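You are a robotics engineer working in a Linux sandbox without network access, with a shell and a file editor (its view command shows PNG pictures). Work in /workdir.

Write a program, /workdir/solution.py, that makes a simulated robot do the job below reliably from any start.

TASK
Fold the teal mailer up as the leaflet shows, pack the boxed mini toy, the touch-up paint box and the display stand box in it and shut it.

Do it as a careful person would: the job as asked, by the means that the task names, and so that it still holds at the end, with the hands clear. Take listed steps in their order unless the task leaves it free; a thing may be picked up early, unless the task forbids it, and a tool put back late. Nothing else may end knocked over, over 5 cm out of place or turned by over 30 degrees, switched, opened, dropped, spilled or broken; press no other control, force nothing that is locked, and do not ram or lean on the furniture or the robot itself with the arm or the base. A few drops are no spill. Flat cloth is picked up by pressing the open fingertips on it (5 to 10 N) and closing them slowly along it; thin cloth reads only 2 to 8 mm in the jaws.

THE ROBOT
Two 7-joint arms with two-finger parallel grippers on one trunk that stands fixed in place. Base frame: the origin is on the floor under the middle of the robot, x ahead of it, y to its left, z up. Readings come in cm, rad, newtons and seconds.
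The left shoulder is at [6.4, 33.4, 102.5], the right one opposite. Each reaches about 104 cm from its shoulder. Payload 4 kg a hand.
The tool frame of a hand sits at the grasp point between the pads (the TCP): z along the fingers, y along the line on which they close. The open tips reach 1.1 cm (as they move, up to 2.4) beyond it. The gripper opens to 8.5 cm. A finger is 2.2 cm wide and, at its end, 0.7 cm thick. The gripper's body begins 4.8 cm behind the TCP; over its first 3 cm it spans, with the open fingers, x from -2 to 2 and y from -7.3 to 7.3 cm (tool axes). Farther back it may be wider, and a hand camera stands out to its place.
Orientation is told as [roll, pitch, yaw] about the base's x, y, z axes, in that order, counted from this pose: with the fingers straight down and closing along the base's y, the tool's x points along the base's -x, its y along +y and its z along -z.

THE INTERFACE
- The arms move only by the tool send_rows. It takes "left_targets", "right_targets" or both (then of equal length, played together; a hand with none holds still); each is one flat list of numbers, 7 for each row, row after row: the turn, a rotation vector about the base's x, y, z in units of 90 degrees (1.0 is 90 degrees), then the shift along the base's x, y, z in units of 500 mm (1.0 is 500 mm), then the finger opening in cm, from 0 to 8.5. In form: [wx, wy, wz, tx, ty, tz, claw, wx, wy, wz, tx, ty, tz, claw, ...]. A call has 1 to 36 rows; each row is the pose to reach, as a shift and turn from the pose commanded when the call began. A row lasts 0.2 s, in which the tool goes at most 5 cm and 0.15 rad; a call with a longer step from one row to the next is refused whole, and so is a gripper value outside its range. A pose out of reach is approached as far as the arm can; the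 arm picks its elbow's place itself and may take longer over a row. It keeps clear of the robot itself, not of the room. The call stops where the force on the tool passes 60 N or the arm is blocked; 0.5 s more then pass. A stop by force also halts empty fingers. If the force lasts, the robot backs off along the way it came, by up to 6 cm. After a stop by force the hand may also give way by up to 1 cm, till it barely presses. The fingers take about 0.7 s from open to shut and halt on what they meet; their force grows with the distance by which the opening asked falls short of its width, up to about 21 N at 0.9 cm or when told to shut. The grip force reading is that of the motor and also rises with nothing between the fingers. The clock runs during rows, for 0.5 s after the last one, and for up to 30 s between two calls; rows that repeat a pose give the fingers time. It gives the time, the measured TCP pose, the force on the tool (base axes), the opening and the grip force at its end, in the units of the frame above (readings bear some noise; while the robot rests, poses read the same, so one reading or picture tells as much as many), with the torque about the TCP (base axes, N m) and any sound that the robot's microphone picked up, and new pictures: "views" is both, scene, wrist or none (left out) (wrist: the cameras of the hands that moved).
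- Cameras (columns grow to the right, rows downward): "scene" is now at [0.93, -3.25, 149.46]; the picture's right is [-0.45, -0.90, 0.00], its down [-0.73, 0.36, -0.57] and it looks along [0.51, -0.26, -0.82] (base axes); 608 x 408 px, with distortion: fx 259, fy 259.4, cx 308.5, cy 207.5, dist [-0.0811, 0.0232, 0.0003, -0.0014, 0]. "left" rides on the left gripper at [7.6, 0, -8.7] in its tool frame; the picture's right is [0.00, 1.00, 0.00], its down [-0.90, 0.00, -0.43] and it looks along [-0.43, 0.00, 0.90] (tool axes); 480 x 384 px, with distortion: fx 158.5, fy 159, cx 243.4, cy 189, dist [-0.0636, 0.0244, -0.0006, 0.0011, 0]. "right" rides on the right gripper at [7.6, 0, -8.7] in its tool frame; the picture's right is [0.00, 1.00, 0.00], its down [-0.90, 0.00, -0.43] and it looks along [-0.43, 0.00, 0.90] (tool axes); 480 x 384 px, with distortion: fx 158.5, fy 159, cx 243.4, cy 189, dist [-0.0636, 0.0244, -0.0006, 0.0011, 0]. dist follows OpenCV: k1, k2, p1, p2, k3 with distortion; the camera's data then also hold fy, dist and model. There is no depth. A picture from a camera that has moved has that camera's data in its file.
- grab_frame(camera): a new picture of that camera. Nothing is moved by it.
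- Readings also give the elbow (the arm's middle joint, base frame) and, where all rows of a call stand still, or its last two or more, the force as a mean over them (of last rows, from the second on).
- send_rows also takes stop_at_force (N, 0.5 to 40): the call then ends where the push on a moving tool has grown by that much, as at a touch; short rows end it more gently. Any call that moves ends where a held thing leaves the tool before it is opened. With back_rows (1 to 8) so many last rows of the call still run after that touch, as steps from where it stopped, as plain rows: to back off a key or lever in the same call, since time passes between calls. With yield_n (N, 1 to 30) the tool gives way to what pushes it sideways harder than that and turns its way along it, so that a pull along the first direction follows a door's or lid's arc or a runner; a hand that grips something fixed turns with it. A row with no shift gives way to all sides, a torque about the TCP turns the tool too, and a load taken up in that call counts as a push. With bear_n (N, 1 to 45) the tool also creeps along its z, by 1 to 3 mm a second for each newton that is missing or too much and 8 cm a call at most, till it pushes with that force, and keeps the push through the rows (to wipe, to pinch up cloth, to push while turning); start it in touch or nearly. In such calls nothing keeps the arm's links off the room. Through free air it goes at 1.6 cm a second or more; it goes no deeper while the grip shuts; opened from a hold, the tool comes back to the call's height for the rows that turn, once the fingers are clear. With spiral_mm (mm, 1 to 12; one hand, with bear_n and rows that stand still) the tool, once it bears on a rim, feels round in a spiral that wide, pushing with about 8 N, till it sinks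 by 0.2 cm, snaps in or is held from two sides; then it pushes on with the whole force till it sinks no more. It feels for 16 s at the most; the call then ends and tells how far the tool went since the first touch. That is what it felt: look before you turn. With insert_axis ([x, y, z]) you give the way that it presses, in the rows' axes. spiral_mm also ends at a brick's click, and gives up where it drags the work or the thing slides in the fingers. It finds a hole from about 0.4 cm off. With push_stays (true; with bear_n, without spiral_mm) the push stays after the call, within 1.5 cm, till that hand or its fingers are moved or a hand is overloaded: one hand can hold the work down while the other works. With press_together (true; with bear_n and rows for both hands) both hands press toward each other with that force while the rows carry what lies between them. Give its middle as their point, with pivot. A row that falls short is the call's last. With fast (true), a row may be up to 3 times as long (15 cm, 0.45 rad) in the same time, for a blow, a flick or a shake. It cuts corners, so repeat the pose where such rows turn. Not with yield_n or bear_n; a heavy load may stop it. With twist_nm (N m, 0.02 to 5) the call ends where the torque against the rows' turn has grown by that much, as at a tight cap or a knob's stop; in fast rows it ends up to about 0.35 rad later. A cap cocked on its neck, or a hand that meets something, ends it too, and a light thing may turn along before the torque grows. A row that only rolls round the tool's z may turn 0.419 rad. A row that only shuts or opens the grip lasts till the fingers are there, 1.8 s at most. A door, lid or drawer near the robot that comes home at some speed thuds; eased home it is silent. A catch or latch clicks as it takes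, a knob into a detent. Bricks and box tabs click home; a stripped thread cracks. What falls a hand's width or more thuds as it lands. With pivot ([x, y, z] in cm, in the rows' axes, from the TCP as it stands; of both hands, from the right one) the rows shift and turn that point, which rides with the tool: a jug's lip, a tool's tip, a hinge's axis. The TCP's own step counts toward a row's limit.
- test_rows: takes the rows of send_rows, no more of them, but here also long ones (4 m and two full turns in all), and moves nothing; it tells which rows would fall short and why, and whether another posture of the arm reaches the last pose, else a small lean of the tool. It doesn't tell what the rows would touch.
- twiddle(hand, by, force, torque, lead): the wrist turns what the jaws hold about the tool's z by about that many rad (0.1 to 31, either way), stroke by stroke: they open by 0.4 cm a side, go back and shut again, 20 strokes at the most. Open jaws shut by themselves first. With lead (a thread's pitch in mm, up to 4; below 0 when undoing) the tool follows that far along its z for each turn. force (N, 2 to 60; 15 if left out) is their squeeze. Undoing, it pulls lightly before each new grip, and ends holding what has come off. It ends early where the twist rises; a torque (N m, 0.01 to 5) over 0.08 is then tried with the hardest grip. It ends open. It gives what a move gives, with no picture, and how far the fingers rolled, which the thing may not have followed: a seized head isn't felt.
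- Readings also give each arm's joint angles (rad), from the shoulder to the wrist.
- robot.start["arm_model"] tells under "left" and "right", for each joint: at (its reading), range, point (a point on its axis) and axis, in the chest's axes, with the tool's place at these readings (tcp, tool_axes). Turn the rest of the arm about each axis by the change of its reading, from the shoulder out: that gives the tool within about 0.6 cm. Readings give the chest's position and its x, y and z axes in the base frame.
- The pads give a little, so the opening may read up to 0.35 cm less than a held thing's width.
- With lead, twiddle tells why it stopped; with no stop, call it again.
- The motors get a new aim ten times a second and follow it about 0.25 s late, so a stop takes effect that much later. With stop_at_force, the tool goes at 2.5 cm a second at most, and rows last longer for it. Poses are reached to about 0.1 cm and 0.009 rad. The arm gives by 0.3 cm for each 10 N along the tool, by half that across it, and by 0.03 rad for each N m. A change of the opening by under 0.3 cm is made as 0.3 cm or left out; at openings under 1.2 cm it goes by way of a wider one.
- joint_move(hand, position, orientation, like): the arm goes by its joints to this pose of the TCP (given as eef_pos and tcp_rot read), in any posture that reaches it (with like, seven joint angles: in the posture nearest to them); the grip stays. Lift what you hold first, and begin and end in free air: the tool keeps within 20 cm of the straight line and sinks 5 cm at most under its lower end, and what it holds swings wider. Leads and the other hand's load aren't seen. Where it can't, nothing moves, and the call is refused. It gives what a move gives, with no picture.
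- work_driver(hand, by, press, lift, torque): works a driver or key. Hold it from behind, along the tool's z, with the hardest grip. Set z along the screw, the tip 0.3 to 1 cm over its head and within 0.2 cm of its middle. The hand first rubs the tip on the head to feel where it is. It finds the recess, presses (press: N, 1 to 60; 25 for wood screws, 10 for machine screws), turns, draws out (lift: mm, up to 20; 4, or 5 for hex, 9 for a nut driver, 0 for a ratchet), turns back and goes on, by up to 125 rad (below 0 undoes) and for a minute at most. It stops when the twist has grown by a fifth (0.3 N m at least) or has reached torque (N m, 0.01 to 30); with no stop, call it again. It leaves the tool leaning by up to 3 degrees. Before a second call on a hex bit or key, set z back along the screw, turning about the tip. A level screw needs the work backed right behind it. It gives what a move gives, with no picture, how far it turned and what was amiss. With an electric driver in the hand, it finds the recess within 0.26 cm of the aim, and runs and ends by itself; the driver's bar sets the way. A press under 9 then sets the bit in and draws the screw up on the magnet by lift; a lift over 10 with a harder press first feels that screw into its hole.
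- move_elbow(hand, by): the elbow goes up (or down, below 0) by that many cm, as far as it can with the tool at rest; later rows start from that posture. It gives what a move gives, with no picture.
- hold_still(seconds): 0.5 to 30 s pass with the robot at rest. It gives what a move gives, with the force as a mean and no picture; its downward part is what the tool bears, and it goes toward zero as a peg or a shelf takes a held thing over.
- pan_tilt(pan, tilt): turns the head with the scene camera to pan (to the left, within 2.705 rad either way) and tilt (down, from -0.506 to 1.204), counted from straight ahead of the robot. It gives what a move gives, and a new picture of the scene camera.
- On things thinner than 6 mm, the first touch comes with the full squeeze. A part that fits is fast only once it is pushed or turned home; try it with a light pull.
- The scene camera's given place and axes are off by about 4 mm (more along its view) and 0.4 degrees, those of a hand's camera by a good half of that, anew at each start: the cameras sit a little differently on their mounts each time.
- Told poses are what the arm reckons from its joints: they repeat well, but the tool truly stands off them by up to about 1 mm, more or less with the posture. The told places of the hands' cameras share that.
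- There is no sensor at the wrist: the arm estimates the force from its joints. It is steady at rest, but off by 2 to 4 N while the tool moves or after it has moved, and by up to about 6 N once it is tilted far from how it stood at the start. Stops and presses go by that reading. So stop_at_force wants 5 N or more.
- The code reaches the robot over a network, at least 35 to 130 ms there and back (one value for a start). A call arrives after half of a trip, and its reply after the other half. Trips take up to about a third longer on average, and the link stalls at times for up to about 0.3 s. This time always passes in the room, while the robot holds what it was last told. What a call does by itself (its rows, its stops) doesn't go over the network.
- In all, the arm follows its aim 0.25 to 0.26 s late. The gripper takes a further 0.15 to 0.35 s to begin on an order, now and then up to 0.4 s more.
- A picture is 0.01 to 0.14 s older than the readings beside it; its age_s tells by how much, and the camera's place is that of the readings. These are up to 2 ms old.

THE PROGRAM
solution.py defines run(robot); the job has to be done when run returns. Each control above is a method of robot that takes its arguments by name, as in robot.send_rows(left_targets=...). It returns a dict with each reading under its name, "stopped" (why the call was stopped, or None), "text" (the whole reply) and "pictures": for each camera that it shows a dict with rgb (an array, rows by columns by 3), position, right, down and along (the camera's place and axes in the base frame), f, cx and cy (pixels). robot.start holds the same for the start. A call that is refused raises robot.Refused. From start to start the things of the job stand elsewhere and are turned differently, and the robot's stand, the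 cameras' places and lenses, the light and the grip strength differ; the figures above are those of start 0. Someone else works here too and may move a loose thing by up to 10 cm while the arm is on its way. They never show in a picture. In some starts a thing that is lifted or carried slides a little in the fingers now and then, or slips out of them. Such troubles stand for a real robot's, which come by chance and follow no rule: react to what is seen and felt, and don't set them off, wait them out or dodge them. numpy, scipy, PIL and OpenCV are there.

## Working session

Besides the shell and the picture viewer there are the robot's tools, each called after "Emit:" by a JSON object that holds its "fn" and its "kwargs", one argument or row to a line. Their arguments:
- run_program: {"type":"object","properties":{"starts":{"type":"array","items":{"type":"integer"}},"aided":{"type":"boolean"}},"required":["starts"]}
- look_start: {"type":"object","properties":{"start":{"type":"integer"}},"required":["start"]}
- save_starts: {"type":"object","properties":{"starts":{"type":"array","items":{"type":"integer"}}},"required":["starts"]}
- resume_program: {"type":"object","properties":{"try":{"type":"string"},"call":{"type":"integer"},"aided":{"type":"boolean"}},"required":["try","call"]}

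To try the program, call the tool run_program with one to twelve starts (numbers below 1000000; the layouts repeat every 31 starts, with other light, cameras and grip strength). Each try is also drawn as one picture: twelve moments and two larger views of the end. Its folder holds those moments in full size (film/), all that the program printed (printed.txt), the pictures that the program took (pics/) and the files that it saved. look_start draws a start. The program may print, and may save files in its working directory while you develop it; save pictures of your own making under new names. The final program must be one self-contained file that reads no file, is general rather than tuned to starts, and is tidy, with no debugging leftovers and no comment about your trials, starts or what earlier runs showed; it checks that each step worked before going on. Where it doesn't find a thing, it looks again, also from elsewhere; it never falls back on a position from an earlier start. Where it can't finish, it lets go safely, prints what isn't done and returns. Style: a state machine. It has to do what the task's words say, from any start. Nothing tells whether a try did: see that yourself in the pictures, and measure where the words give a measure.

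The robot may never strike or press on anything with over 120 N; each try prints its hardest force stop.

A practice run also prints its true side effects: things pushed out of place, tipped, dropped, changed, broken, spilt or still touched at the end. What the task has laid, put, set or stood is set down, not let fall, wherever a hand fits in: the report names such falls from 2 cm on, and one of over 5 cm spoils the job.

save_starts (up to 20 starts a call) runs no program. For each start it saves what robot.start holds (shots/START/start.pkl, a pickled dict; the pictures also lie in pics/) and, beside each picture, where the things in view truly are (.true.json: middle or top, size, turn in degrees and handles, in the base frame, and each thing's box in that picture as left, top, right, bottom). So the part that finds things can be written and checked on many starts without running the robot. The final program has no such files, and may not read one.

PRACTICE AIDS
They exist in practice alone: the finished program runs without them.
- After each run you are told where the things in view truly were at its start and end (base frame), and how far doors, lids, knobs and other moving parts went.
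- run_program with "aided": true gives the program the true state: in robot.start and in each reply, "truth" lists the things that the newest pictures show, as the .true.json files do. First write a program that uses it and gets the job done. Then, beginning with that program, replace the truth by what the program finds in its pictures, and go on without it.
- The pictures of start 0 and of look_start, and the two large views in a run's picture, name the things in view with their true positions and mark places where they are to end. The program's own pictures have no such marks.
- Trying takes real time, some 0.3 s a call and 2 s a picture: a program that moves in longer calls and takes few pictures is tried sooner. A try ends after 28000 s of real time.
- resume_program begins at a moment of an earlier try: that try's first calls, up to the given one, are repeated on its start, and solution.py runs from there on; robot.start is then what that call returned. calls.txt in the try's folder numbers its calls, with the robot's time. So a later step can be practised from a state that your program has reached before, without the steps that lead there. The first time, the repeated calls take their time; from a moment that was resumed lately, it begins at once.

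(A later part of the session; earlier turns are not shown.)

```bash
cd /workdir && sed -n 25,142p src/b_vision.py; cat tmp/tb.py
```

```text
class View:
    """A picture freed of distortion, with its camera and the part of it that the robot may hide."""

    def __init__(self, picture, robot_boxes, camera='scene', mount=np.zeros(6)):
        self.K = vec((picture['f'], 0, picture['cx']), (0, picture.get('fy', picture['f']), picture['cy']), (0, 0, 1))
        self.camera = camera
        self.told = vec(picture['position']), vec(picture['right'], picture['down'], picture['along'])
        self.remount(mount)
        rgb = cv2.undistort(np.ascontiguousarray(picture['rgb'], np.uint8), self.K, vec(picture.get('dist', [0] * 5)))
        self.rgb = cv2.GaussianBlur(rgb.astype(np.float32), (0, 0), 0.6)
        self.hue, self.saturation, self.value = cv2.split(cv2.cvtColor(self.rgb / 255, cv2.COLOR_RGB2HSV))
        self.hidden = self.region(robot_boxes) | swell(self.value < 0.17, 1)

    def remount(self, mount):
        """Puts the camera off its told place by a shift and a turn, both in its own axes."""
        position, axes = self.told
        self.position = position + mount[:3] @ axes
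        self.axes = Rotation.from_rotvec(np.radians(mount[3:])).as_matrix() @ axes

    def project(self, points):
        local = (points - self.position) @ self.axes.T
        local[..., 2] = np.maximum(local[..., 2], 0.5)
        return (local @ self.K.T)[..., :2] / local[..., 2:]

    def lift(self, mask, height=0.0):
        """Where the pixels of a mask lie, if they show something at this height over the table."""
        rays = np.c_[columns, rows, np.ones(len(rows))] @ np.linalg.inv(self.K).T @ self.axes
        rays = rays[rays[:, 2] < -0.1]
        return self.position + rays * ((TABLE_Z + height - self.position[2]) / rays[:, 2:])

    def region(self, solids):
        """The pixels that these convex solids, given by their corners, cover."""
        mask = np.zeros(self.value.shape, np.uint8)
        for corners in solids:
            if ((corners - self.position) @ self.axes[2]).min() > 1.5:
                cv2.fillConvexPoly(mask, cv2.convexHull(np.round(self.project(corners)).astype(np.int32)), 1)
        return mask > 0

    def teal(self):
        red, green, blue = cv2.split(self.rgb)
        return (green - red > 0.14 * (green + red) + 2) & (blue > red)

    def wood(self):
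        return (self.hue > 22) & (self.hue < 44) & (self.saturation > 0.44) & (self.value > 0.4) & ~self.hidden

    def mailer_weights(self, leaflet=None, box=False):
        """For each pixel, from 1 (shows the mailer) through 0 (can't tell) to -1 (doesn't).
        Once the mailer is a box, its contents and the print on its lid don't speak against it."""
        teal = self.teal()
        shade = self.rgb[..., 1] - self.rgb[..., 0]
        high, low = (f(shade, np.ones((5, 5), np.uint8)) for f in (cv2.dilate, cv2.erode))
        ramp = np.clip((2 * shade - high - low) / (high - low + 1) * 1.5, -1, 1)
        weights = np.where(swell(teal, 1) & swell(~teal, 2), ramp, 2.0 * teal - 1)
        weights[self.hidden & (weights < 0)] = 0
        if box:
            contents = swell(shrink(np.any([self.item_colour(name) for name in ITEMS], axis=0), 1), 1)
            weights[shrink(enclosed(teal | contents), 1) & (weights < 0)] = 0
        if leaflet is not None:
            weights[self.region([leaflet]) & (weights > 0)] *= 0.25
        return weights.astype(np.float32)

    def wood_colour(self):
        wood = self.wood()
        return (np.median(self.hue[wood]), np.median(self.saturation[wood])) if wood.sum() > 200 else (32, 0.57)

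    def item_colour(self, name):
        """The pixels of an item's colour, which is judged against the wood of the table."""
        hue, saturation = self.wood_colour()
        if name == 'touch-up paint box':
            return (self.hue > 250) & (self.hue < 335) & (self.saturation > 0.2) & (self.value > 0.15)
        if name == 'display stand box':
            return (self.hue > hue + 6.5) & (self.hue < 66) & (self.saturation > saturation - 0.12) & (self.value > 0.3)
        redder = (self.saturation - saturation) / 0.2 + np.minimum((hue - self.hue) / 6, 1)
        return (self.hue > 8) & (self.hue < hue - 1) & (redder > 0.95) & (self.value > 0.3)


class Match:
    """Scores outlines in space by how well they cover what a view shows of a thing."""

    def __init__(self, view, weights, around, zoom):
        self.view, self.zoom = view, zoom
        pixels, size = view.project(around), vec(weights.shape[::-1])
        self.corner = np.clip(pixels.min(axis=0) - 4, 0, size - 2).astype(int)
        end = np.clip(pixels.max(axis=0) + 4, self.corner + 2, size).astype(int)
        crop = weights[self.corner[1]:end[1], self.corner[0]:end[0]]
        self.weights = cv2.resize(crop, None, fx=zoom, fy=zoom, interpolation=cv2.INTER_LINEAR)

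    def draw(self, outlines):
        mask = np.zeros(self.weights.shape, np.uint8)
        pixels = (self.view.project(np.vstack(outlines)) - self.corner + 0.5) * self.zoom - 0.5
        pixels = np.round(np.clip(pixels, -5000, 5000) * 16).astype(np.int32)
        for part in np.split(pixels, np.cumsum([len(o) for o in outlines])[:-1]):
            cv2.fillConvexPoly(mask, cv2.convexHull(part), 1, cv2.LINE_8, 4)
        return mask

    def score(self, outlines):
        mask = self.draw(outlines)
        return cv2.mean(self.weights, mask)[0] * cv2.countNonZero(mask) / self.zoom ** 2

    def agreement(self, outlines):
        """Shared area over joint area of the outlines and the thing seen, and how much of them is in sight."""
        mask, seen = self.draw(outlines) > 0, self.weights > 0.1
        shared = (mask & seen).sum()
        wrong = (mask & (self.weights < -0.3)).sum() + (~mask & (self.weights > 0.3)).sum()
        return shared / max(1, shared + wrong), (mask & (np.abs(self.weights) > 0.1)).sum() / max(1, mask.sum())


def climb(score, start, steps, rounds=(1, 0.25)):
    """The values near the given ones that score best."""
    best, steps = vec(start), vec(steps)
    for size in rounds:
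        simplex = np.vstack([np.zeros(len(best)), np.eye(len(best))]) * size
        best = best + steps * minimize(lambda x: -score(best + steps * x), simplex[0], method='Nelder-Mead',
                                       options=dict(initial_simplex=simplex, xatol=0.03, fatol=0.5,
                                                    maxfev=70 * len(best))).x
    return best
import sys,json
exec(open('/workdir/final.py').read())
from PIL import Image
def load(run,name):
    p=json.load(open(f'/workdir/runs/{run}/pics/{name}.json'));p['rgb']=np.array(Image.open(f'/workdir/runs/{run}/pics/{name}.png').convert('RGB'));return p
if __name__=='__main__':
    run=sys.argv[1];out=[]
    for name in sys.argv[2:]:
        v=View(load(run,name),[]);f=find_blank(v);t=Table(v,f)
        print(name,'blank',f.x,f.y,f.yaw,'table',t.frame.x,t.frame.y,t.frame.yaw,t.width,t.depth,t.leaflet_x,t.leaflet_foot, 'local',t.frame.from_base(f.origin))
        im=v.rgb.astype(np.uint8).copy();w=v.wood();im[w]=im[w]*0.5+np.array((0,0,127))
        P=v.project(t.frame.to_base([(0,0,0),(t.width,0,0),(t.width,t.depth,0),(0,t.depth,0)])).astype(np.int32)
        cv2.polylines(im,[P],True,(255,0,0),1);out.append(im)
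    Image.fromarray(np.hstack(out)).save('/workdir/v.png')
```

```bash
cd /workdir && cat src/c_moves.py
```

```text
# ---------------------------------------------------------------- the moves, in the mailer's frame
# Folded card springs back by over a third, so each crease is bent well past square and held there.

# A finger's way round a crease, the seconds that it stays, and its way back.
Stroke = namedtuple('Stroke', 'side out seconds back')
# Fingertips that pin the card to the table, and how far they are sent into it.
Pin = namedtuple('Pin', 'side pose depth')

UPRIGHT_GRIP = aim(90, -90, 22)
LID_HINGE = vec(0, 6.275, 6.375)
LID_LENGTH = 11.9


def edge_at(point, R, width=0, across=0, along=0):
    """The pose that puts an edge of the fingertips, so far off in the tool's x and y, at a point."""
    return Pose(vec(point) - R[:, 0] * across - R[:, 1] * along, R, width)


def lowest_edge_at(point, R, width=0):
    return edge_at(point, R, width, -1.1 * np.sign(R[2, 0]) * (abs(R[2, 0]) > 0.05))


def raised(pose, height):
    return pose._replace(p=pose.p + (0, 0, height))


def drawn_back(pose):
    """A pose from which the hand's camera sees, between the open fingers, what they are about to touch."""
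    return pose._replace(p=pose.p - 4 * pose.R[:, 2] + (0, 0, 1.5))


def pin_for_drag(s, width):
    return Pin(s, lowest_edge_at((4 * s, 3, 0), aim(180, 0, 35, s), width), 0.6)


def pin_back_wall(s):
    return Pin(s, lowest_edge_at((4 * s, 10.2, 0), aim(90, 0, 35, s)), 1.8)


def pin_base(s):
    return Pin(s, lowest_edge_at((3.7 * s, 3.7, 0), aim(180, 0, 40, s)), 1.8)


def pin_side(s, x=19.2, toward=-40):
    return Pin(s, lowest_edge_at((x * s, 0, 0), aim(toward + 180, toward, 30, s), 6.5), 1.8)


def pin_by_ears(s):
    return pin_side(s, 17, 0)


def swing_stroke(s):
    """Gets under the overhanging front edge and swings the base up, which breaks the back crease."""
    R = aim(90, -90, 25)

    def at(angle, radius=17):
        return edge_at((5 * s, 6.15 - radius * cos(angle), 0.13 + radius * sin(angle)), R, across=1.1)
    out = [edge_at((5 * s, -14, -2.8), R, across=1.1), at(-9.5, 17.6), at(-3, 17.4), at(5, 17.3)]
    return Stroke(s, out + [at(a) for a in (15, 30, 45, 60, 68)], 4, [at(a) for a in (60, 45, 30, 15)] + [at(15, 22)])


def front_stroke(s, start=0, most=150):
    """Gets under the overhanging front wall, or behind it if it is up already, and bends it over."""
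    R = aim(90, -90, 25)

    def at(angle, radius=5):
        y, z = -6.15 - radius * cos(angle) - 0.13 * sin(angle), 0.13 + radius * sin(angle) - 0.13 * cos(angle)
        return edge_at((np.interp(angle, (20, 70), (5, 3.6)) * s, y, z), R, across=1.1)
    if start < 35:
        out = [edge_at((5 * s, -14, -2.8), R, across=1.1), at(-29, 5.9), at(-10, 5.3), at(5, 5.2), at(20, 5.1)]
    else:
        out = [at(start - 22, 8.5), at(start - 22)]
    out += [at(a) for a in (45, 70, 90, 115, 130, most) if a > start - 20]
    return Stroke(s, out, 7, [at(a) for a in (125, 105, 85, 65)] + [at(60, 9)])


def behind_wing(s, angle, radius=14):
    point = (11.7 * s, 6.15 + radius * cos(angle) + 0.9 * sin(angle), radius * sin(angle) - 0.2 * cos(angle))
    return edge_at(point, aim(180, 0, 28, s), across=1.1)


def back_stroke(s, start, most=165):
    """Raises the back wall by the lid's wing, slides down onto the wall itself and bends it over."""
    def on_wall(angle, x, radius):
        point = (x * s, 6.85 + radius * cos(angle) + 0.13 * sin(angle), radius * sin(angle) - 0.13 * cos(angle))
        return edge_at(point, aim(180, 25, 25, s), across=-1.1)
    out = [behind_wing(s, start - 8, 17.5)] + [behind_wing(s, a) for a in np.linspace(start - 8, 118, 8)]
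    out += [on_wall(*at) for at in ((128, 11, 13), (136, 7.5, 11), (142, 5, 8), (146, 4, 5.5), (most, 4, 5.5))]
    back = [on_wall(146, 4, 5.5), on_wall(138, 5, 8), on_wall(130, 7.5, 11), on_wall(122, 11, 13)]
    return Stroke(s, out, 7, back + [behind_wing(s, a) for a in (110, 95, 80, 70)] + [behind_wing(s, 70, 18)])


def nudge_stroke(s, start):
    """Sets the back wall square again after its ears have pushed it out."""
    out = [behind_wing(s, start - 10, 18), behind_wing(s, start - 10), behind_wing(s, 85), behind_wing(s, 94)]
    return Stroke(s, out, 2, [behind_wing(s, 72), behind_wing(s, 72, 18)])


def ear_stroke(s, wall, wall_angle=85):
    """Sweeps an ear round its crease. At the back the hand leans far, to keep clear of the lid and its wing."""
    hinge, inward = 6.2 + 1.8 * cos(wall_angle), np.interp(wall_angle, (88, 96), (0, 4.5))

    def at(angle, radius=4.2):
        x, y = (9 + radius * cos(angle)) * s, hinge - radius * sin(angle)
        if wall == 'front':
            return Pose(vec(x, -y, 2.8), aim(180, 0, 5, s), 0)
        toward, lean, z = (np.interp(angle, (0, 45, 95), steps) for steps in (
            (-10, -35, -68), (55, 50 + inward, 43 + inward), (3.2, 3.6, 3.9)))
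        return Pose(vec(x, y, z), aim(toward + 180, toward, lean, s), 0)
    way_in = ((-38, 9), (-60, 6.6), (-30, 4.6), (0, 4.4)) if wall == 'back' else ((-46, 6.4), (-27, 5.3), (0, 4.7))
    out = [at(*place) for place in way_in] + [at(20, 4.4)] + [at(a) for a in (45, 70, 95, 115, 133)]
    return Stroke(s, out, 5, [at(a) for a in (115, 95, 70, 45)] + [at(30, 7)])


def wing_stroke(s, start=0):
    def at(angle, radius=4.3):
        toward = np.interp(angle, (30, 60, 90, 115, 138), (0, -10, -25, -42, -60))
        return Pose(vec((8.2 + radius * cos(angle)) * s, 6.5 - radius * sin(angle), 11.3), aim(150, toward, 55, s), 0)
    behind = min(-32, start - 22)
    out = [at(behind + 7, 8.5), at(behind, 4.9)] + [at(a) for a in (-10, 15, 40, 65, 90, 105, 120, 135, 146)]
    return Stroke(s, out, 6, [at(a) for a in (130, 115, 95, 75, 55)] + [at(50, 8)])


def on_front_wall(s, width=0, y=-6.25, lean=36):
    return Pose(vec(3.7 * s, y, 4.0), aim(180, 0, lean, s), width)


def tipped(s, angle, pivot):
    """The grip on the front wall, with the blank tipped about a line on that hand's side."""
    pose, R, line = on_front_wall(s), ry(angle * s), vec(pivot * s, 0, 0)
    return Pose(line + R @ (pose.p - line), R @ pose.R, 0)


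def side_finger(s, x, z, width=0, outward=10, forward=22):
    return edge_at((x * s, 0, z), ry(outward * s) @ aim(90, -90, forward), width, along=-s * width / 2)


def raising_paths(s):
    """A finger's ways to go under a side's flat strip, to lift it and to stand it up."""
    def lifting(angle, outward, forward, radius=11.4):
        x, z = 9.3 + radius * cos(angle) + 0.9 * sin(angle), radius * sin(angle) - 0.6 * cos(angle)
        return side_finger(s, x, z, 0, outward, forward)
    return ([side_finger(s, 26, 2, 0, 40, 0), side_finger(s, 21.3, 1.8, 0, 40, 0)],
            [lifting(15, 40, 0, 11.8), lifting(25, 40, 0, 11.6)],
            [lifting(*a) for a in ((35, 40, 4), (45, 40, 8), (60, 33, 14), (75, 22, 19), (92, 10, 22))])


def rolling_path(s, start=105):
    """One finger rolls the inner wall in over the ears while the other comes down outside."""
    def at(angle):
        x = 9 + 4.8 * cos(angle) + (0.825 if angle < 180 else 0.125) * sin(angle)
        width = np.clip(9.5 - x + min(1.3, (270 - angle) / 40), 0.9, 6.6)
        return side_finger(s, x, 6.4 + 4.8 * sin(angle) - 0.15 * cos(angle), width)
    return [at(a) for a in range(start, 256, 15)] + [on_side_wall(s, 1.5)]


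def second_rolling_path(s):
    """The outer finger stands up a strip that has sprung open, with the inner one high over it, and rolls it in."""
    def at(x, z, outward, width):
        return edge_at((x * s, 0, z), ry(outward * s) @ aim(90, -90, 24), width, along=s * width / 2)
    return [at(18, 3.4, 45, 8.4), at(9.4, 3.4, 45, 8.4), at(9.4, 3.8, 30, 7), at(9.4, 4.1, 18, 5.5),
            at(9.4, 4.2, 10, 5), *rolling_path(s, 210)]


def on_side_wall(s, width, rock=0):
    return Pose(vec(8.98 * s, 0, 2), ry(rock * s) @ UPRIGHT_GRIP, width)


def over_side_wall(s, z):
    return lowest_edge_at((8.75 * s, 0, z), UPRIGHT_GRIP)


def on_side_top(s, z):
    """One fingertip on top of a side wall, clear of the lid."""
    R = aim(90, 0, 40, s)
    return edge_at((9.05 * s, -2, z), R, 3, along=1.5 * np.sign(R[2, 1]))


def on_lid(lid, distance):
    return LID_HINGE + distance * vec(0, -sin(lid), cos(lid))


def on_flap(lid, flap, distance):
    return on_lid(lid, LID_LENGTH) + distance * vec(0, -sin(lid + flap), cos(lid + flap))


def flap_grip(s, lid, flap, width=0, distance=2.6):
    return Pose(on_flap(lid, flap, distance) + (3.5 * s, 0, 0), rx(lid + flap) @ aim(180, 0, 30, s), width)


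def flap_path(s, start=0):
    return [flap_grip(s, -flap / 12, flap) for flap in np.linspace(start, 92, 7)]


def tuck_paths(s, start=0):
    """One finger bends the flap in and the other brings the lid down, till the flap is behind the
    front wall; then the second finger alone presses the lid home."""
    def both(lid, flap, lean=0, width=None, distance=3.2):
        front = on_flap(lid, flap, distance) + HALF_CARD * vec(0, cos(lid + flap), sin(lid + flap))
        across, normal = vec(0, cos(lean), sin(lean)), vec(0, cos(lid), sin(lid))
        width = width or ((LID_HINGE - front) @ normal + HALF_CARD) / (across @ normal)
        return Pose(front + across * width / 2 + (3 * s, 0, 0), rx(lean) @ aim(180, 0, 0, s), width)

    def level(y, lean, width):
        return Pose(vec(3 * s, y, 7.05) + width / 2 * vec(0, cos(lean), sin(lean)), rx(lean) @ aim(180, 0, 0, s), width)

    def rear(lid, distance):
        point = on_lid(lid, distance) + HALF_CARD * vec(0, cos(lid), sin(lid)) + (3 * s, 0, 0)
        return Pose(point - 4 * vec(0, cos(10), sin(10)), rx(10) @ aim(180, 0, 0, s), 8)
    bend = [both(start + lid, flap, 0, width, distance) for lid, flap, width, distance in (
        (-5, 20, 6, 7), (0, 32, 6, 4.2), (1, 52, 6, 4.3), (6, 62, 6, 4.3), (9, 80, 5.5, 4), (10, 100, 4.5, 3.6))]
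    lower = [both(lid, 110) for lid in np.linspace(start + 14, 45, 4)] + [both(55, 110, 3), both(62, 110, 9)]
    enter = [both(67, 108, 13), both(71, 106, 16), level(-5.4, 9, 5.7), level(-5.7, 2, 6)]
    return bend + lower, enter, [level(-8, 2, 8), rear(86, 7.7), rear(90, 8), rear(92, 8)]


def on_shut_lid(s, z):
    return Pose(vec(3 * s, -4, z), aim(180, 0, 0, s), 0)


def lid_stroke(s, start, flap):
    """Gets under the flap of a lid that is half shut and stands it up again."""
    def at(lid, x=6, below=1.2):
        point = on_flap(lid, flap, 3.3) - below * vec(0, cos(lid + flap), sin(lid + flap))
        return Pose(point + (x * s, 0, 0), aim(180, 0, 46, s), 0)
    first = min(start + 10, 66)
    out = [at(first, 12)] + [at(lid) for lid in np.linspace(first, -24, 9)]
    return Stroke(s, out, 4, [at(0), at(20, 6, 2), at(20, 13, 2)])


def in_mailer(x, z, width=0, y=0.1):
    return Pose(vec(x, y, z), UPRIGHT_GRIP, width)


def poses_of(*parts):
    """(side, pose) for all poses of strokes, pins and (side, poses) pairs."""
    poses = []
    for part in parts:
        if isinstance(part, Stroke):
            poses += [(part.side, pose) for pose in part.out + part.back]
        elif isinstance(part, Pin):
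            poses.append((part.side, part.pose))
        else:
            poses += [(part[0], pose) for pose in part[1]]
    return poses


def front_work(s):
    return poses_of(swing_stroke(s), front_stroke(s), pin_back_wall(-s), pin_base(-s))


def back_work(s):
    return poses_of(back_stroke(s, 25), nudge_stroke(s, 78), pin_side(-s))


def ear_work(s):
    return poses_of(ear_stroke(s, 'back'), ear_stroke(s, 'front'), pin_by_ears(-s))


def roll_work(s):
    return poses_of((s, sum(raising_paths(s), []) + rolling_path(s)), (-s, [on_front_wall(-s)]))


def pack_work(s):
    return poses_of((s, [in_mailer(x, z, 4) for x, z in ((-2.5, 1), (2.5, 1), (0, 10))]))


def wing_work(s):
    return poses_of(wing_stroke(s), (-s, [on_front_wall(-s)]))


def flap_work(s):
    return poses_of((s, [flap_grip(s, 0, 0, 5, 8)] + flap_path(s)), (-s, [on_front_wall(-s)]))


def tuck_work(s):
    return poses_of((s, sum(tuck_paths(s), [])), (-s, [on_side_top(-s, 6)]))


def reopening_work(s):
    return poses_of(lid_stroke(s, 55, 55), (-s, [on_side_top(-s, 6)]))


# A work, the sides that it may be done from, and how far out the other side has to lie on the table for it.
Step = namedtuple('Step', 'work sides strip', defaults=(SIDES, 0))

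BACK_STEP = Step(back_work, SIDES, 19.8)
EAR_STEP, ROLL_STEP = ({s: Step(work, (s,), 17.6) for s in SIDES} for work in (ear_work, roll_work))
WALL_STEPS = [BACK_STEP, EAR_STEP[1], EAR_STEP[-1], ROLL_STEP[-1], ROLL_STEP[1]]
LID_STEPS = [Step(wing_work, (s,)) for s in SIDES] + [Step(flap_work), Step(tuck_work)]


def following(steps):
    """The steps to keep in mind when the mailer is moved for these."""
    return WALL_STEPS[WALL_STEPS.index(steps[-1]) + 1:][:1] if steps[-1] in WALL_STEPS[:-1] else LID_STEPS
```

```bash
cd /workdir && cat src/d_plan.py src/e_hands.py
```

```text
# ---------------------------------------------------------------- planning

# Boxes around the blank, (half width, least y, greatest y), and around it and the fingers that fold it.
LOW_PARTS = ((23, -6.2, 6.2), (14.7, -12.4, 12.4))
FLAT_PARTS = LOW_PARTS + ((13.6, 0, 24), (7.7, 0, 30))
WORK_PARTS = LOW_PARTS + ((27, -1.5, 1.5), (17, -10, 12.4))
BOX_PARTS = ((14, -8, 10),)

ARMS_APART = 14
LEAST_ROOM, AMPLE_ROOM = 0.3, 2
TRUNK = (-30, -24), (13, 24)

Grasp = namedtuple('Grasp', 'side pose width')


def footprint_gap(frames, parts, points):
    """For each point, its least distance from these parts of the mailer at any of these places."""
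    return np.min([box_distance(frame.from_base(points)[..., :2], (-x, y0), (x, y1))
                   for frame in frames for x, y0, y1 in parts], axis=0)


def way_between(start, end):
    return [start.toward(end, share) for share in np.linspace(0, 1, int(start.apart(end, 23) / 5) + 2)]


class Planner:
    """Chooses places for the mailer and the items, and the hands that work on them."""

    def __init__(self, arms, table):
        self.arms, self.table, self.known = arms, table, {}

    def room(self, poses, origins, yaw):
        """For each place of a frame: by how much these (side, pose) are in reach, clear of the leaflet,
        and away from under the other arm."""
        R, origins = rz(yaw), np.atleast_2d(origins)[:, None]
        wrists = vec([wrist_of(pose) for _, pose in poses]) @ R.T + origins
        cameras = vec([pose.p + pose.R @ (5, 0, -12) for _, pose in poses]) @ R.T + origins
        sides = vec([side for side, _ in poses])
        rooms = [self.table.gap(wrists) - 6, self.table.gap(cameras) - 6, box_distance(wrists[..., :2], *TRUNK)]
        for s in set(sides):
            arm, own = self.arms[s], wrists[:, sides == s]
            span = (own.mean(axis=1, keepdims=True) - arm.shoulder)[..., :2]
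            other = (wrists[:, sides != s] - arm.shoulder)[..., :2]
            share = np.clip((other * span).sum(axis=-1) / length(span) ** 2, 0, 1)
            rooms += [arm.margin(own), (length(other - share[..., None] * span) - ARMS_APART) / 2]
        return np.hstack(rooms).min(axis=1)

    def room_for(self, work, side, origins, yaw):
        if (work, side) not in self.known:
            self.known[work, side] = work(side)
        return self.room(self.known[work, side], origins, yaw)

    def support(self, points, origins, yaw):
        points = np.c_[points, np.zeros(len(points))] @ rz(yaw).T + np.atleast_2d(origins)[:, None]
        return self.table.inside(points).min(axis=1)

    def side_room(self, step, side, origins, yaw):
        resting = list(product((-9.3, 9.3), (-6.2, 6.2))) + [(-side * step.strip, 0)]
        return np.minimum(self.room_for(step.work, side, origins, yaw), 2 * self.support(resting, origins, yaw) - 2.5)

    def best_side(self, step, frame):
        """The side from which a step has the most room and strains the wrist least."""
        def worth(s):
            room = self.side_room(step, s, frame.origin, frame.yaw)[0]
            strain = max(self.arms[s].strain([frame.place(pose) for side, pose in step.work(s) if side == s]))
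            return min(room, 2 + room / 10) - 3 * min(strain, 0.5)
        return max(step.sides, key=worth)

    def step_room(self, steps, origins, yaw):
        rooms = [np.max([self.side_room(step, s, origins, yaw) for s in step.sides], axis=0) for step in steps]
        return np.min(rooms, axis=0)

    def room_at(self, steps, frame):
        return self.step_room(steps, frame.origin, frame.yaw)[0]

    def work_place(self, start, steps, items, enough, cost=6):
        """A place with more room for these steps, if there is not enough at the start; else None. It is
        near the start, has room for the next steps if that can be, and disturbs few items."""
        table, now, ranked = self.table, self.room_at(steps, start), []
        if now >= enough:
            return None
        moving, working = (LOW_PARTS, WORK_PARTS) if steps[0] in WALL_STEPS else (BOX_PARTS, BOX_PARTS)
        origins = table.frame.to_base(list(product(np.arange(12, table.width - 11, 2), np.arange(7, 32, 2), [0])))
        for yaw in start.yaw + np.arange(-110, 111, 5):
            askew = abs(wrap(yaw - table.frame.yaw))
            if askew < 140:
                room, later = (self.step_room(some, origins, yaw) for some in (steps, following(steps)))
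                score = (np.minimum(room, np.clip(later, 0, 1.5) + 2.5) + 0.15 * np.minimum(later, 0)
                         - 0.04 * length(origins - start.origin) - 0.02 * abs(yaw - start.yaw) - 1.5 * (askew > 80))
                ranked += [(score[i], Frame(*origins[i, :2], yaw)) for i in np.argsort(-score)[:25]
                           if room[i] > max(now + (1 if now > 0 else 0.5), -2)]

        def upset(place):
            way = way_between(start, place)
            return sum(cost for corners in items if min(footprint_gap(way, moving, corners).min(),
                                                        footprint_gap([place], working, corners).min()) < 1)
        ranked = sorted(ranked, key=lambda entry: -entry[0])[:120]
        return max(ranked, key=lambda entry: entry[0] - upset(entry[1]), default=(0, None))[1]

    def tour(self, start, items):
        """The places that the blank will be slid to for its walls: one for all steps, or else one after another."""
        places = [start]
        for steps, enough in [(WALL_STEPS, AMPLE_ROOM)] + [([step], LEAST_ROOM) for step in WALL_STEPS]:
            places += filter(None, [self.work_place(places[-1], steps, items, enough, 1.2)])
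        return places

    def short_of_edge(self, frame, side):
        """How much farther the blank has to stick out over the table's front for a finger to get under it."""
        return self.table.frame.from_base(frame.to_base([(5 * side + dx, -9.8, 0) for dx in (-1.5, 1.5)]))[:, 1].max()

    def edge_place(self, start, items, enough=4):
        """Where along the table's front the blank is to overhang, and the hand that goes under it.
        The blank is turned only where the arms have no room otherwise."""
        options = []
        for swing in (0, 10, -10, 20, -20, 30, -30):
            turned = start.moved(0, 0, swing)
            for side, slide in product(SIDES, np.arange(-30, 31, 2)):
                short = self.short_of_edge(turned, side)
                shift = self.table.frame.R @ (slide, np.clip(0, -short - 3, -short - 0.6), 0)
                frame = Frame(start.x + shift[0], start.y + shift[1], turned.yaw)
                resting = [(-3.7 * side, 3.7), (-4 * side, 10.2), (0, 20)]
                room = min(self.room_for(front_work, side, frame.origin, frame.yaw)[0],
                           self.support(resting, frame.origin, frame.yaw)[0] - 1.2)
                upset = sum(footprint_gap(way_between(start, frame)[1:], FLAT_PARTS, c).min() < 0.5 for c in items)
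                options.append((min(room, enough) - 0.1 * length(shift) - 0.03 * abs(swing) - upset, room, frame, side))
            _, room, frame, side = max(options, key=lambda option: option[0])
            if room > (0.5 if swing == 0 else 0.7 * enough):
                break
        return frame, side

    def look_pose(self, side, frame, scenery):
        """A pose beside the mailer from which the hand's camera sees it and the head's view stays free."""
        beside = bearing(frame.origin) - 100 * side

        def at(way):
            return Pose(frame.origin + vec(22 * cos(way), 22 * sin(way), 17), aim(way + 180, way, 38), 0)

        def score(way):
            room = min(self.room([(side, at(way))], (0, 0, 0), 0)[0], hand_gap(at(way), scenery), 5)
            return room - 0.06 * abs(way - beside)
        return at(max(beside + np.arange(-60, 61, 6), key=score))

    def aside(self, side, points):
        """A pose near a hand's own shoulder that keeps clear of these points."""
        poses = [Pose(vec(x, -side * y, TABLE_Z + 27), aim(side * 45), 0)
                 for x, y in ((38, 36), (33, 42), (30, 50), (24, 62))]
        return max(poses, key=lambda pose: min(hand_gap(pose, points), self.table.gap(hand_points(pose)).min(), 8))

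    def grasps(self, item, leans, scenery, headings=(90, 270)):
        """The ways to take an item, in its own frame, that are in reach and clear: (room, grasp), best first."""
        options = []
        for side, heading, lean, spare in product(SIDES, headings, leans, (2.2, 1.2)):
            width = item.size[0] if heading % 180 else item.size[1]
            low = max(0.3 + 1.1 * sin(lean), item.size[2] - 1.3)
            pose = Pose(vec(0, 0, low), aim(heading, heading + 180, lean), min(8.5, width + spare))
            room = self.hand_room(side, item.frame.place(pose))
            if room > 0:
                room = min(room, 4 * self.clearance(side, item.frame.place(pose), scenery), 3)
                penalty = (0.5 * (width > item.size[0]) - 0.4 * spare + lean / 100
                           + length(item.frame.origin - self.arms[side].shoulder) / 12)
                options.append((room - penalty, room, Grasp(side, pose, width)))
        return [option[1:] for option in sorted(options, key=lambda option: -option[0]) if option[1] > 0]

    def clearance(self, side, pose, scenery):
        return min(hand_gap(pose, scenery), self.table.gap(hand_points(pose)).min(),
                   self.arms[side].forearm_gap(pose, scenery) / 4)

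    def hand_room(self, side, pose):
        """The room of one pose in the base frame; the camera must not point at the arm's own shoulder."""
        home = bearing(self.arms[side].shoulder - wrist_of(pose))
        return min(self.room([(side, pose)], (0, 0, 0), 0)[0], (abs(wrap(unaim(pose.R)[0] - home)) - 35) / 5)

    def packing_grasps(self, item, scenery):
        """The ways to take an item so that it can go straight into the mailer: (room, grasp), best first."""
        return self.grasps(item, (22,), scenery)

    def packing_room(self, item, scenery):
        return max([-1] + [room for room, _ in self.packing_grasps(item, scenery)])

    def fetching(self, item, scenery):
        """Fingertips on a far item's top, in its own frame, and a place nearer the shoulder to draw it to; or None."""
        side = min(SIDES, key=lambda s: length(item.frame.origin - self.arms[s].shoulder))
        shoulder = item.frame.from_base(self.arms[side].shoulder)
        home, top = bearing(shoulder), (0, 0, item.size[2] - 2 * HALF_CARD)

        def room(pose, frame=item.frame):
            return min(self.hand_room(side, frame.place(pose)), 4 * self.clearance(side, frame.place(pose), scenery), 2)

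        def worth(place):
            points = place.to_base(footprint(item.size))
            free = min(length(points[:, None, :2] - scenery[:, :2]).min() - 1, self.table.inside(points).min(),
                       self.table.gap(points).min(), room(pose, place))
            return 4 * min(free, 1.5) + item.frame.from_base(place.origin) @ (cos(home), sin(home), 0)
        pose = max((lowest_edge_at(top, aim(home + off + 180, home + off, lean))
                    for off in (0, 25, -25, 42, -42) for lean in (30, 42, 55)), key=room)
        place = max((item.frame.moved(far * cos(home + off), far * sin(home + off))
                     for far in (2.5, 5) for off in range(-60, 61, 20)), key=worth)
        helps = length(shoulder[:2]) > 70 and room(pose) > 0 and worth(place) > 3
        return (Pin(side, pose, 0.5), place) if helps else None

    def parking(self, item, others, keep_out, scenery, later):
        """(grasp, place) to set an item down out of the way, where it can be packed from later; or (None, None).
        The scenery is what stands about now, 'later' what will when the item is packed."""
        table, corners = self.table, footprint(item.size)
        spots = table.frame.to_base(list(product(np.arange(3, table.width, 2), np.arange(3, table.depth, 2), [0])))

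        def free(points):
            return np.min([keep_out(points), table.inside(points), table.gap(points)]
                          + [length(points - other.frame.origin) - 5 for other in others], axis=0)
        space = free(spots) - 3
        cost = 0.08 * length(spots - item.frame.origin) - np.minimum(space, 2.5)
        order = [i for i in np.argsort(cost) if space[i] > -1]
        options, grasps = [], self.grasps(item, (0, 22, 32, 40, 48), scenery, range(0, 360, 90))
        for side in SIDES:
            shoulder = self.arms[side].shoulder
            near = [spots[i] for i in order if length((spots[i] - shoulder)[:2]) < 78]
            for room, grasp in [option for option in grasps if option[1].side == side][:2]:
                found = []
                for spot, offset in product(near[:60:2], (0, -35, 35, -70, 70, 110, -110)):
                    place = Frame(*spot[:2], bearing(spot - shoulder) + offset - unaim(grasp.pose.R)[0])
                    pose = place.place(grasp.pose)
                    fit = min(self.hand_room(side, pose), free(place.to_base(corners)).min(), 3)
                    if fit > max([0] + found):
                        fit = min(fit, 4 * self.clearance(side, pose, scenery),
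                                  self.packing_room(item._replace(frame=place), later))
                        found.append(fit)
                        if fit > 0.5:
                            worth = min(fit, 2) + room / 2 - length(spot - item.frame.origin) / 20
                            options.append((worth, grasp, place))
        return max(options, key=lambda option: option[0], default=(0, None, None))[1:]


# ---------------------------------------------------------------- driving the arms

class Hands:
    """Moves the two hands through poses in the base frame and keeps their readings."""

    def __init__(self, robot):
        self.robot, self.readings, self.clicks = robot, dict(robot.start), 0
        self.arms = {s: Arm(robot.start, HAND[s]) for s in SIDES}
        self.sent = {s: self.measured(s, min(8.5, self.read(s, 'gripper_width'))) for s in SIDES}

    def read(self, side, name):
        return self.readings[HAND[side] + '_' + name]

    def measured(self, side, width):
        R = tool_axes(self.read(side, 'tcp_rot'))
        return Pose(vec(self.read(side, 'eef_pos')) + R[:, 2] * tip_length(width), R, width)

    def take_in(self, reply):
        self.readings.update(reply)
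        self.clicks += sum(line.count('click') for line in reply['text'].splitlines() if line.startswith('heard'))

    def wait(self, seconds):
        self.take_in(self.robot.hold_still(seconds=seconds))
        if self.readings['stopped']:
            self.resync(SIDES)

    def rows(self, paths, step):
        """The paths cut into rows, with the hands passing their n-th poses together."""
        rows = {s: [self.sent[s]] for s in paths}
        for goals in zip(*paths.values()):
            legs = [(rows[s][-1], goal, rotvec(goal.R @ rows[s][-1].R.T)) for s, goal in zip(paths, goals)]
            count = 1 + int(max(max(length(b.p - a.p) / step, length(spin) / min(0.12, 0.04 + step / 20),
                                    abs(b.w - a.w) / 2) for a, b, spin in legs))
            for s, (a, b, spin) in zip(paths, legs):
                rows[s] += [Pose(a.p + share * (b.p - a.p), Rotation.from_rotvec(share * spin).as_matrix() @ a.R,
                                 a.w + share * (b.w - a.w)) for share in np.arange(1, count + 1) / count]
        return {s: poses[1:] for s, poses in rows.items()}

    def row(self, side, pose):
        start = self.sent[side]
        shift = pose.p - pose.R[:, 2] * tip_length(pose.w) - start.p + start.R[:, 2] * tip_length(start.w)
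        return np.r_[rotvec(pose.R @ start.R.T) / (np.pi / 2), shift / 50, np.clip(pose.w, 0, 8.5)]

    def move(self, paths, step=3.5, touch=None):
        """Plays {side: poses}. With 'touch' it ends at that force and tells so. A stop for what has left
        the fingers is passed over, as the callers check their grips, and a hand that was pressing presses
        again; any other stop is trouble."""
        rows = self.rows(paths, step)
        options, lead = {'stop_at_force': touch} if touch else {}, next(iter(rows))
        while rows[lead]:
            batch = {s: poses[:36] for s, poses in rows.items()}
            targets = {HAND[s] + '_targets': np.concatenate([self.row(s, pose) for pose in poses]).tolist()
                       for s, poses in batch.items()}
            self.take_in(self.robot.send_rows(**targets, **options))
            stopped = self.readings['stopped'] or ''
            row = re.search(r'row (\d+)', stopped)
            done = int(row.group(1)) if row else len(batch[lead])
            self.sent.update({s: poses[:done][-1] for s, poses in batch.items()})
            resting = {s: [self.sent[s]] * 2 for s in SIDES if s not in rows and HAND[s] + ' hand' in stopped}
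            if stopped:
                self.resync(SIDES if 'limit' in stopped else [*rows, *resting])
            if 'left the' in stopped:
                if resting:
                    self.move(resting, 0.6)
                return self.move({s: poses[done:] or poses[-1:] for s, poses in rows.items()}, step, touch)
            if stopped and touch and length(self.force(lead)) < 40:
                return True
            if stopped or any(self.lag(s) > 0.7 + length(self.force(s)) / 11 for s in rows):
                self.resync(rows)
                raise Trouble(stopped or 'a hand fell short of its goal')
            rows = {s: poses[done:] for s, poses in rows.items()}
        return False

    def follow(self, side, route, table):
        """Goes along a route through free air. An elbow may swing out toward the wall on the way, so near
        the wall the legs are short, and the elbow is raised between them."""
        rows = self.rows({side: route}, 3.5)[side]
        while rows:
            count = int(np.clip((table.gap(vec(self.read(side, 'elbow'))) - 10) / 2, 4, 36))
            self.move({side: rows[:count]})
            rows = rows[count:]
            if table.gap(vec(self.read(side, 'elbow'))) < 17:
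                with suppress(self.robot.Refused):
                    self.take_in(self.robot.move_elbow(hand=HAND[side], by=10))

    def can_follow(self, side, poses, table):
        """Whether an arm can get through these poses from the posture that it has. One whose wrist runs
        out of range swings its elbow instead, for which there is no room near the wall."""
        arm, poses = self.arms[side], self.rows({side: poses}, 2)[side]
        poses = poses[::-1 - len(poses) // 36][::-1]
        if table.gap(arm.shoulder) < 52 and max(arm.strain(poses, self.read(side, 'joint angles'))) > 0.4:
            return False
        targets = {HAND[side] + '_targets': np.concatenate([self.row(side, pose) for pose in poses]).tolist()}
        return 'fall short' not in self.robot.test_rows(**targets)['text']

    def force(self, side):
        return vec(self.read(side, 'contact_force'))

    def lag(self, side):
        sent, now = self.sent[side], self.measured(side, self.sent[side].w)
        return length(sent.p - now.p) + 3 * length(rotvec(sent.R @ now.R.T))

    def resync(self, sides):
        for s in sides:
            self.sent[s] = self.measured(s, self.sent[s].w)

    def grip(self, side, width):
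        """Sets the opening with the fingertips in place, and returns the opening reached."""
        self.move({side: [self.sent[side]._replace(w=width)] * 5})
        return self.read(side, 'gripper_width')

    def clasp(self, side, width):
        """Shuts the fingers on a light carton by small steps, till the motor just feels it, and tells whether
        that was at this width. The jaws take no step under 0.3 cm, so they back off before each finer one."""
        for spare in np.arange(0.25, self.sent[side].w - width - 0.3, 0.32)[::-1]:
            self.grip(side, width + spare)
            if self.read(side, 'gripper_force') > 1.5:
                return False
        for squeeze in (0.1, 0.1, 0.12, 0.15):
            self.grip(side, width - squeeze)
            self.wait(0.5)
            if self.read(side, 'gripper_force') > 0.55:
                return True
            self.grip(side, width + 0.3)
        return False

    def solids(self):
        """Boxes, by their corners, around both hands and arms."""
        boxes = []
        for s in SIDES:
            hand = self.measured(s, self.read(s, 'gripper_width'))
            boxes += [box_corners(low - 0.6, high + 0.6) @ hand.R.T + hand.p for low, high in zip(*hand_boxes(hand.w))]
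            boxes += [box_corners(p - 5.5, p + 5.5) for p in self.arms[s].links(self.read(s, 'joint angles'))]
        return boxes

    def routes(self, side, goal, detours):
        """Ways up, across and down to a goal, the lowest and straightest first."""
        start = self.sent[side]
        (heading, lean), (end_heading, end_lean) = unaim(start.R), unaim(goal.R)
        spin = wrap(end_heading - heading)
        spin = min((spin, spin - np.copysign(360, spin)), key=lambda way: self.strain(side, goal, way) + abs(way) / 400)
        least = max(min(start.p[2], goal.p[2]), TABLE_Z + 3.5)
        heights = [least] + [TABLE_Z + z for z in (9, 14, 20, 27, 33) if TABLE_Z + z > least + 1]
        for height, via, haste in product(heights, [[]] + [[point] for point in detours], (1, 0.4, 2.5)):
            corners = vec([(*start.p[:2], max(start.p[2], height))] + [(*point[:2], height) for point in via]
                          + [(*goal.p[:2], max(goal.p[2], height))])
            gone = np.r_[0, np.cumsum(length(np.diff(corners, axis=0)) + 0.01)]
            route = []
            for share in np.linspace(0, 1, 2 + int(max(gone[-1] / 4, abs(spin) / 18, length(end_lean - lean) / 12))):
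                turned = share if haste == 1 else np.interp(share, (0, 1 / (1 + haste), 1), (0, haste / (1 + haste), 1))
                tilt = lean + turned * (end_lean - lean)
                point = vec([np.interp(share * gone[-1], gone, column) for column in corners.T])
                route.append(Pose(point, aim(heading + turned * spin, bearing(tilt), length(tilt)),
                                  goal.w if share > 0.5 else start.w))
            yield route + [goal]

    def strain(self, side, goal, spin):
        """The strain on the wrist at a goal, if the camera swung by this much on the way."""
        start, poses = self.sent[side], []
        (heading, lean), end_lean = unaim(start.R), unaim(goal.R)[1]
        for share in np.linspace(0, 1, 3 + int(abs(spin) / 40))[1:]:
            tilt = lean + share * (end_lean - lean)
            R = aim(heading + share * spin, bearing(tilt), length(tilt))
            poses.append(Pose(start.p + share * (goal.p - start.p), R, goal.w))
        return 3 * self.arms[side].strain(poses, self.read(side, 'joint angles'))[-1]

    def other_arm_gap(self, side, pose):
        other, links = self.sent[-side], self.arms[-side].links(self.read(-side, 'joint angles'))
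        return min(hand_gap(pose, hand_points(other).reshape(-1, 3)), hand_gap(pose, links) - 5.5)

    def plan(self, side, goal, scenery, table, detours=(), loaded=False):
        """The first route that keeps 2 cm from the scenery, the leaflet and the other arm, or else the one
        that comes nearest to that. A loaded hand keeps low and over the table, in case its load slips."""
        links = self.arms[-side].links(self.read(-side, 'joint angles'))
        scenery = np.vstack([scenery, hand_points(self.sent[-side]).reshape(-1, 3)])

        def gap(pose):
            gaps = [hand_gap(pose, scenery), hand_gap(pose, links) - 5.5, table.gap(hand_points(pose)).min(),
                    self.arms[side].forearm_gap(pose, scenery)]
            return min(gaps + ([load_gap(pose, scenery), table.inside(pose.p) - 2] if loaded else []))

        ends, best = [(pose, gap(pose)) for pose in (self.sent[side], goal)], (np.inf, None)
        for route in self.routes(side, goal, detours):
            shortfall = loaded * 0.15 * max(0, route[1].p[2] - max(end.p[2] for end, _ in ends))
            for pose in self.rows({side: route}, 3)[side]:
                wanted = min([2] + [clear + 0.25 * length(pose.p - end.p) - 0.3 for end, clear in ends])
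                shortfall = max(shortfall, wanted - gap(pose), -1 - self.arms[side].margin(wrist_of(pose)))
                if shortfall > best[0] - 0.1:
                    break
            else:
                best = shortfall, route
                if not shortfall:
                    break
        return best[1]

    def twisted(self, side):
        """Whether an arm's shoulder or wrist has swung over to the side where its joints soon run out."""
        joints = vec(self.read(side, 'joint angles'))
        return joints[1] < 0 or np.abs(joints).max() > 2.75 or (joints[5] < -0.2 and abs(joints[4]) > 1.6)

    def unwind(self, side, pose, posture=EASY_POSTURE):
        """Takes a hand to a pose in free air by its joints, into about this posture."""
        place = {'position': (pose.p - pose.R[:, 2] * tip_length(self.sent[side].w)).tolist(),
                 'orientation': Rotation.from_matrix(pose.R @ READING_AXES).as_euler('xyz').tolist()}
        with suppress(self.robot.Refused):
            self.take_in(self.robot.joint_move(hand=HAND[side], like=posture.tolist(), **place))
            self.resync([side])
```

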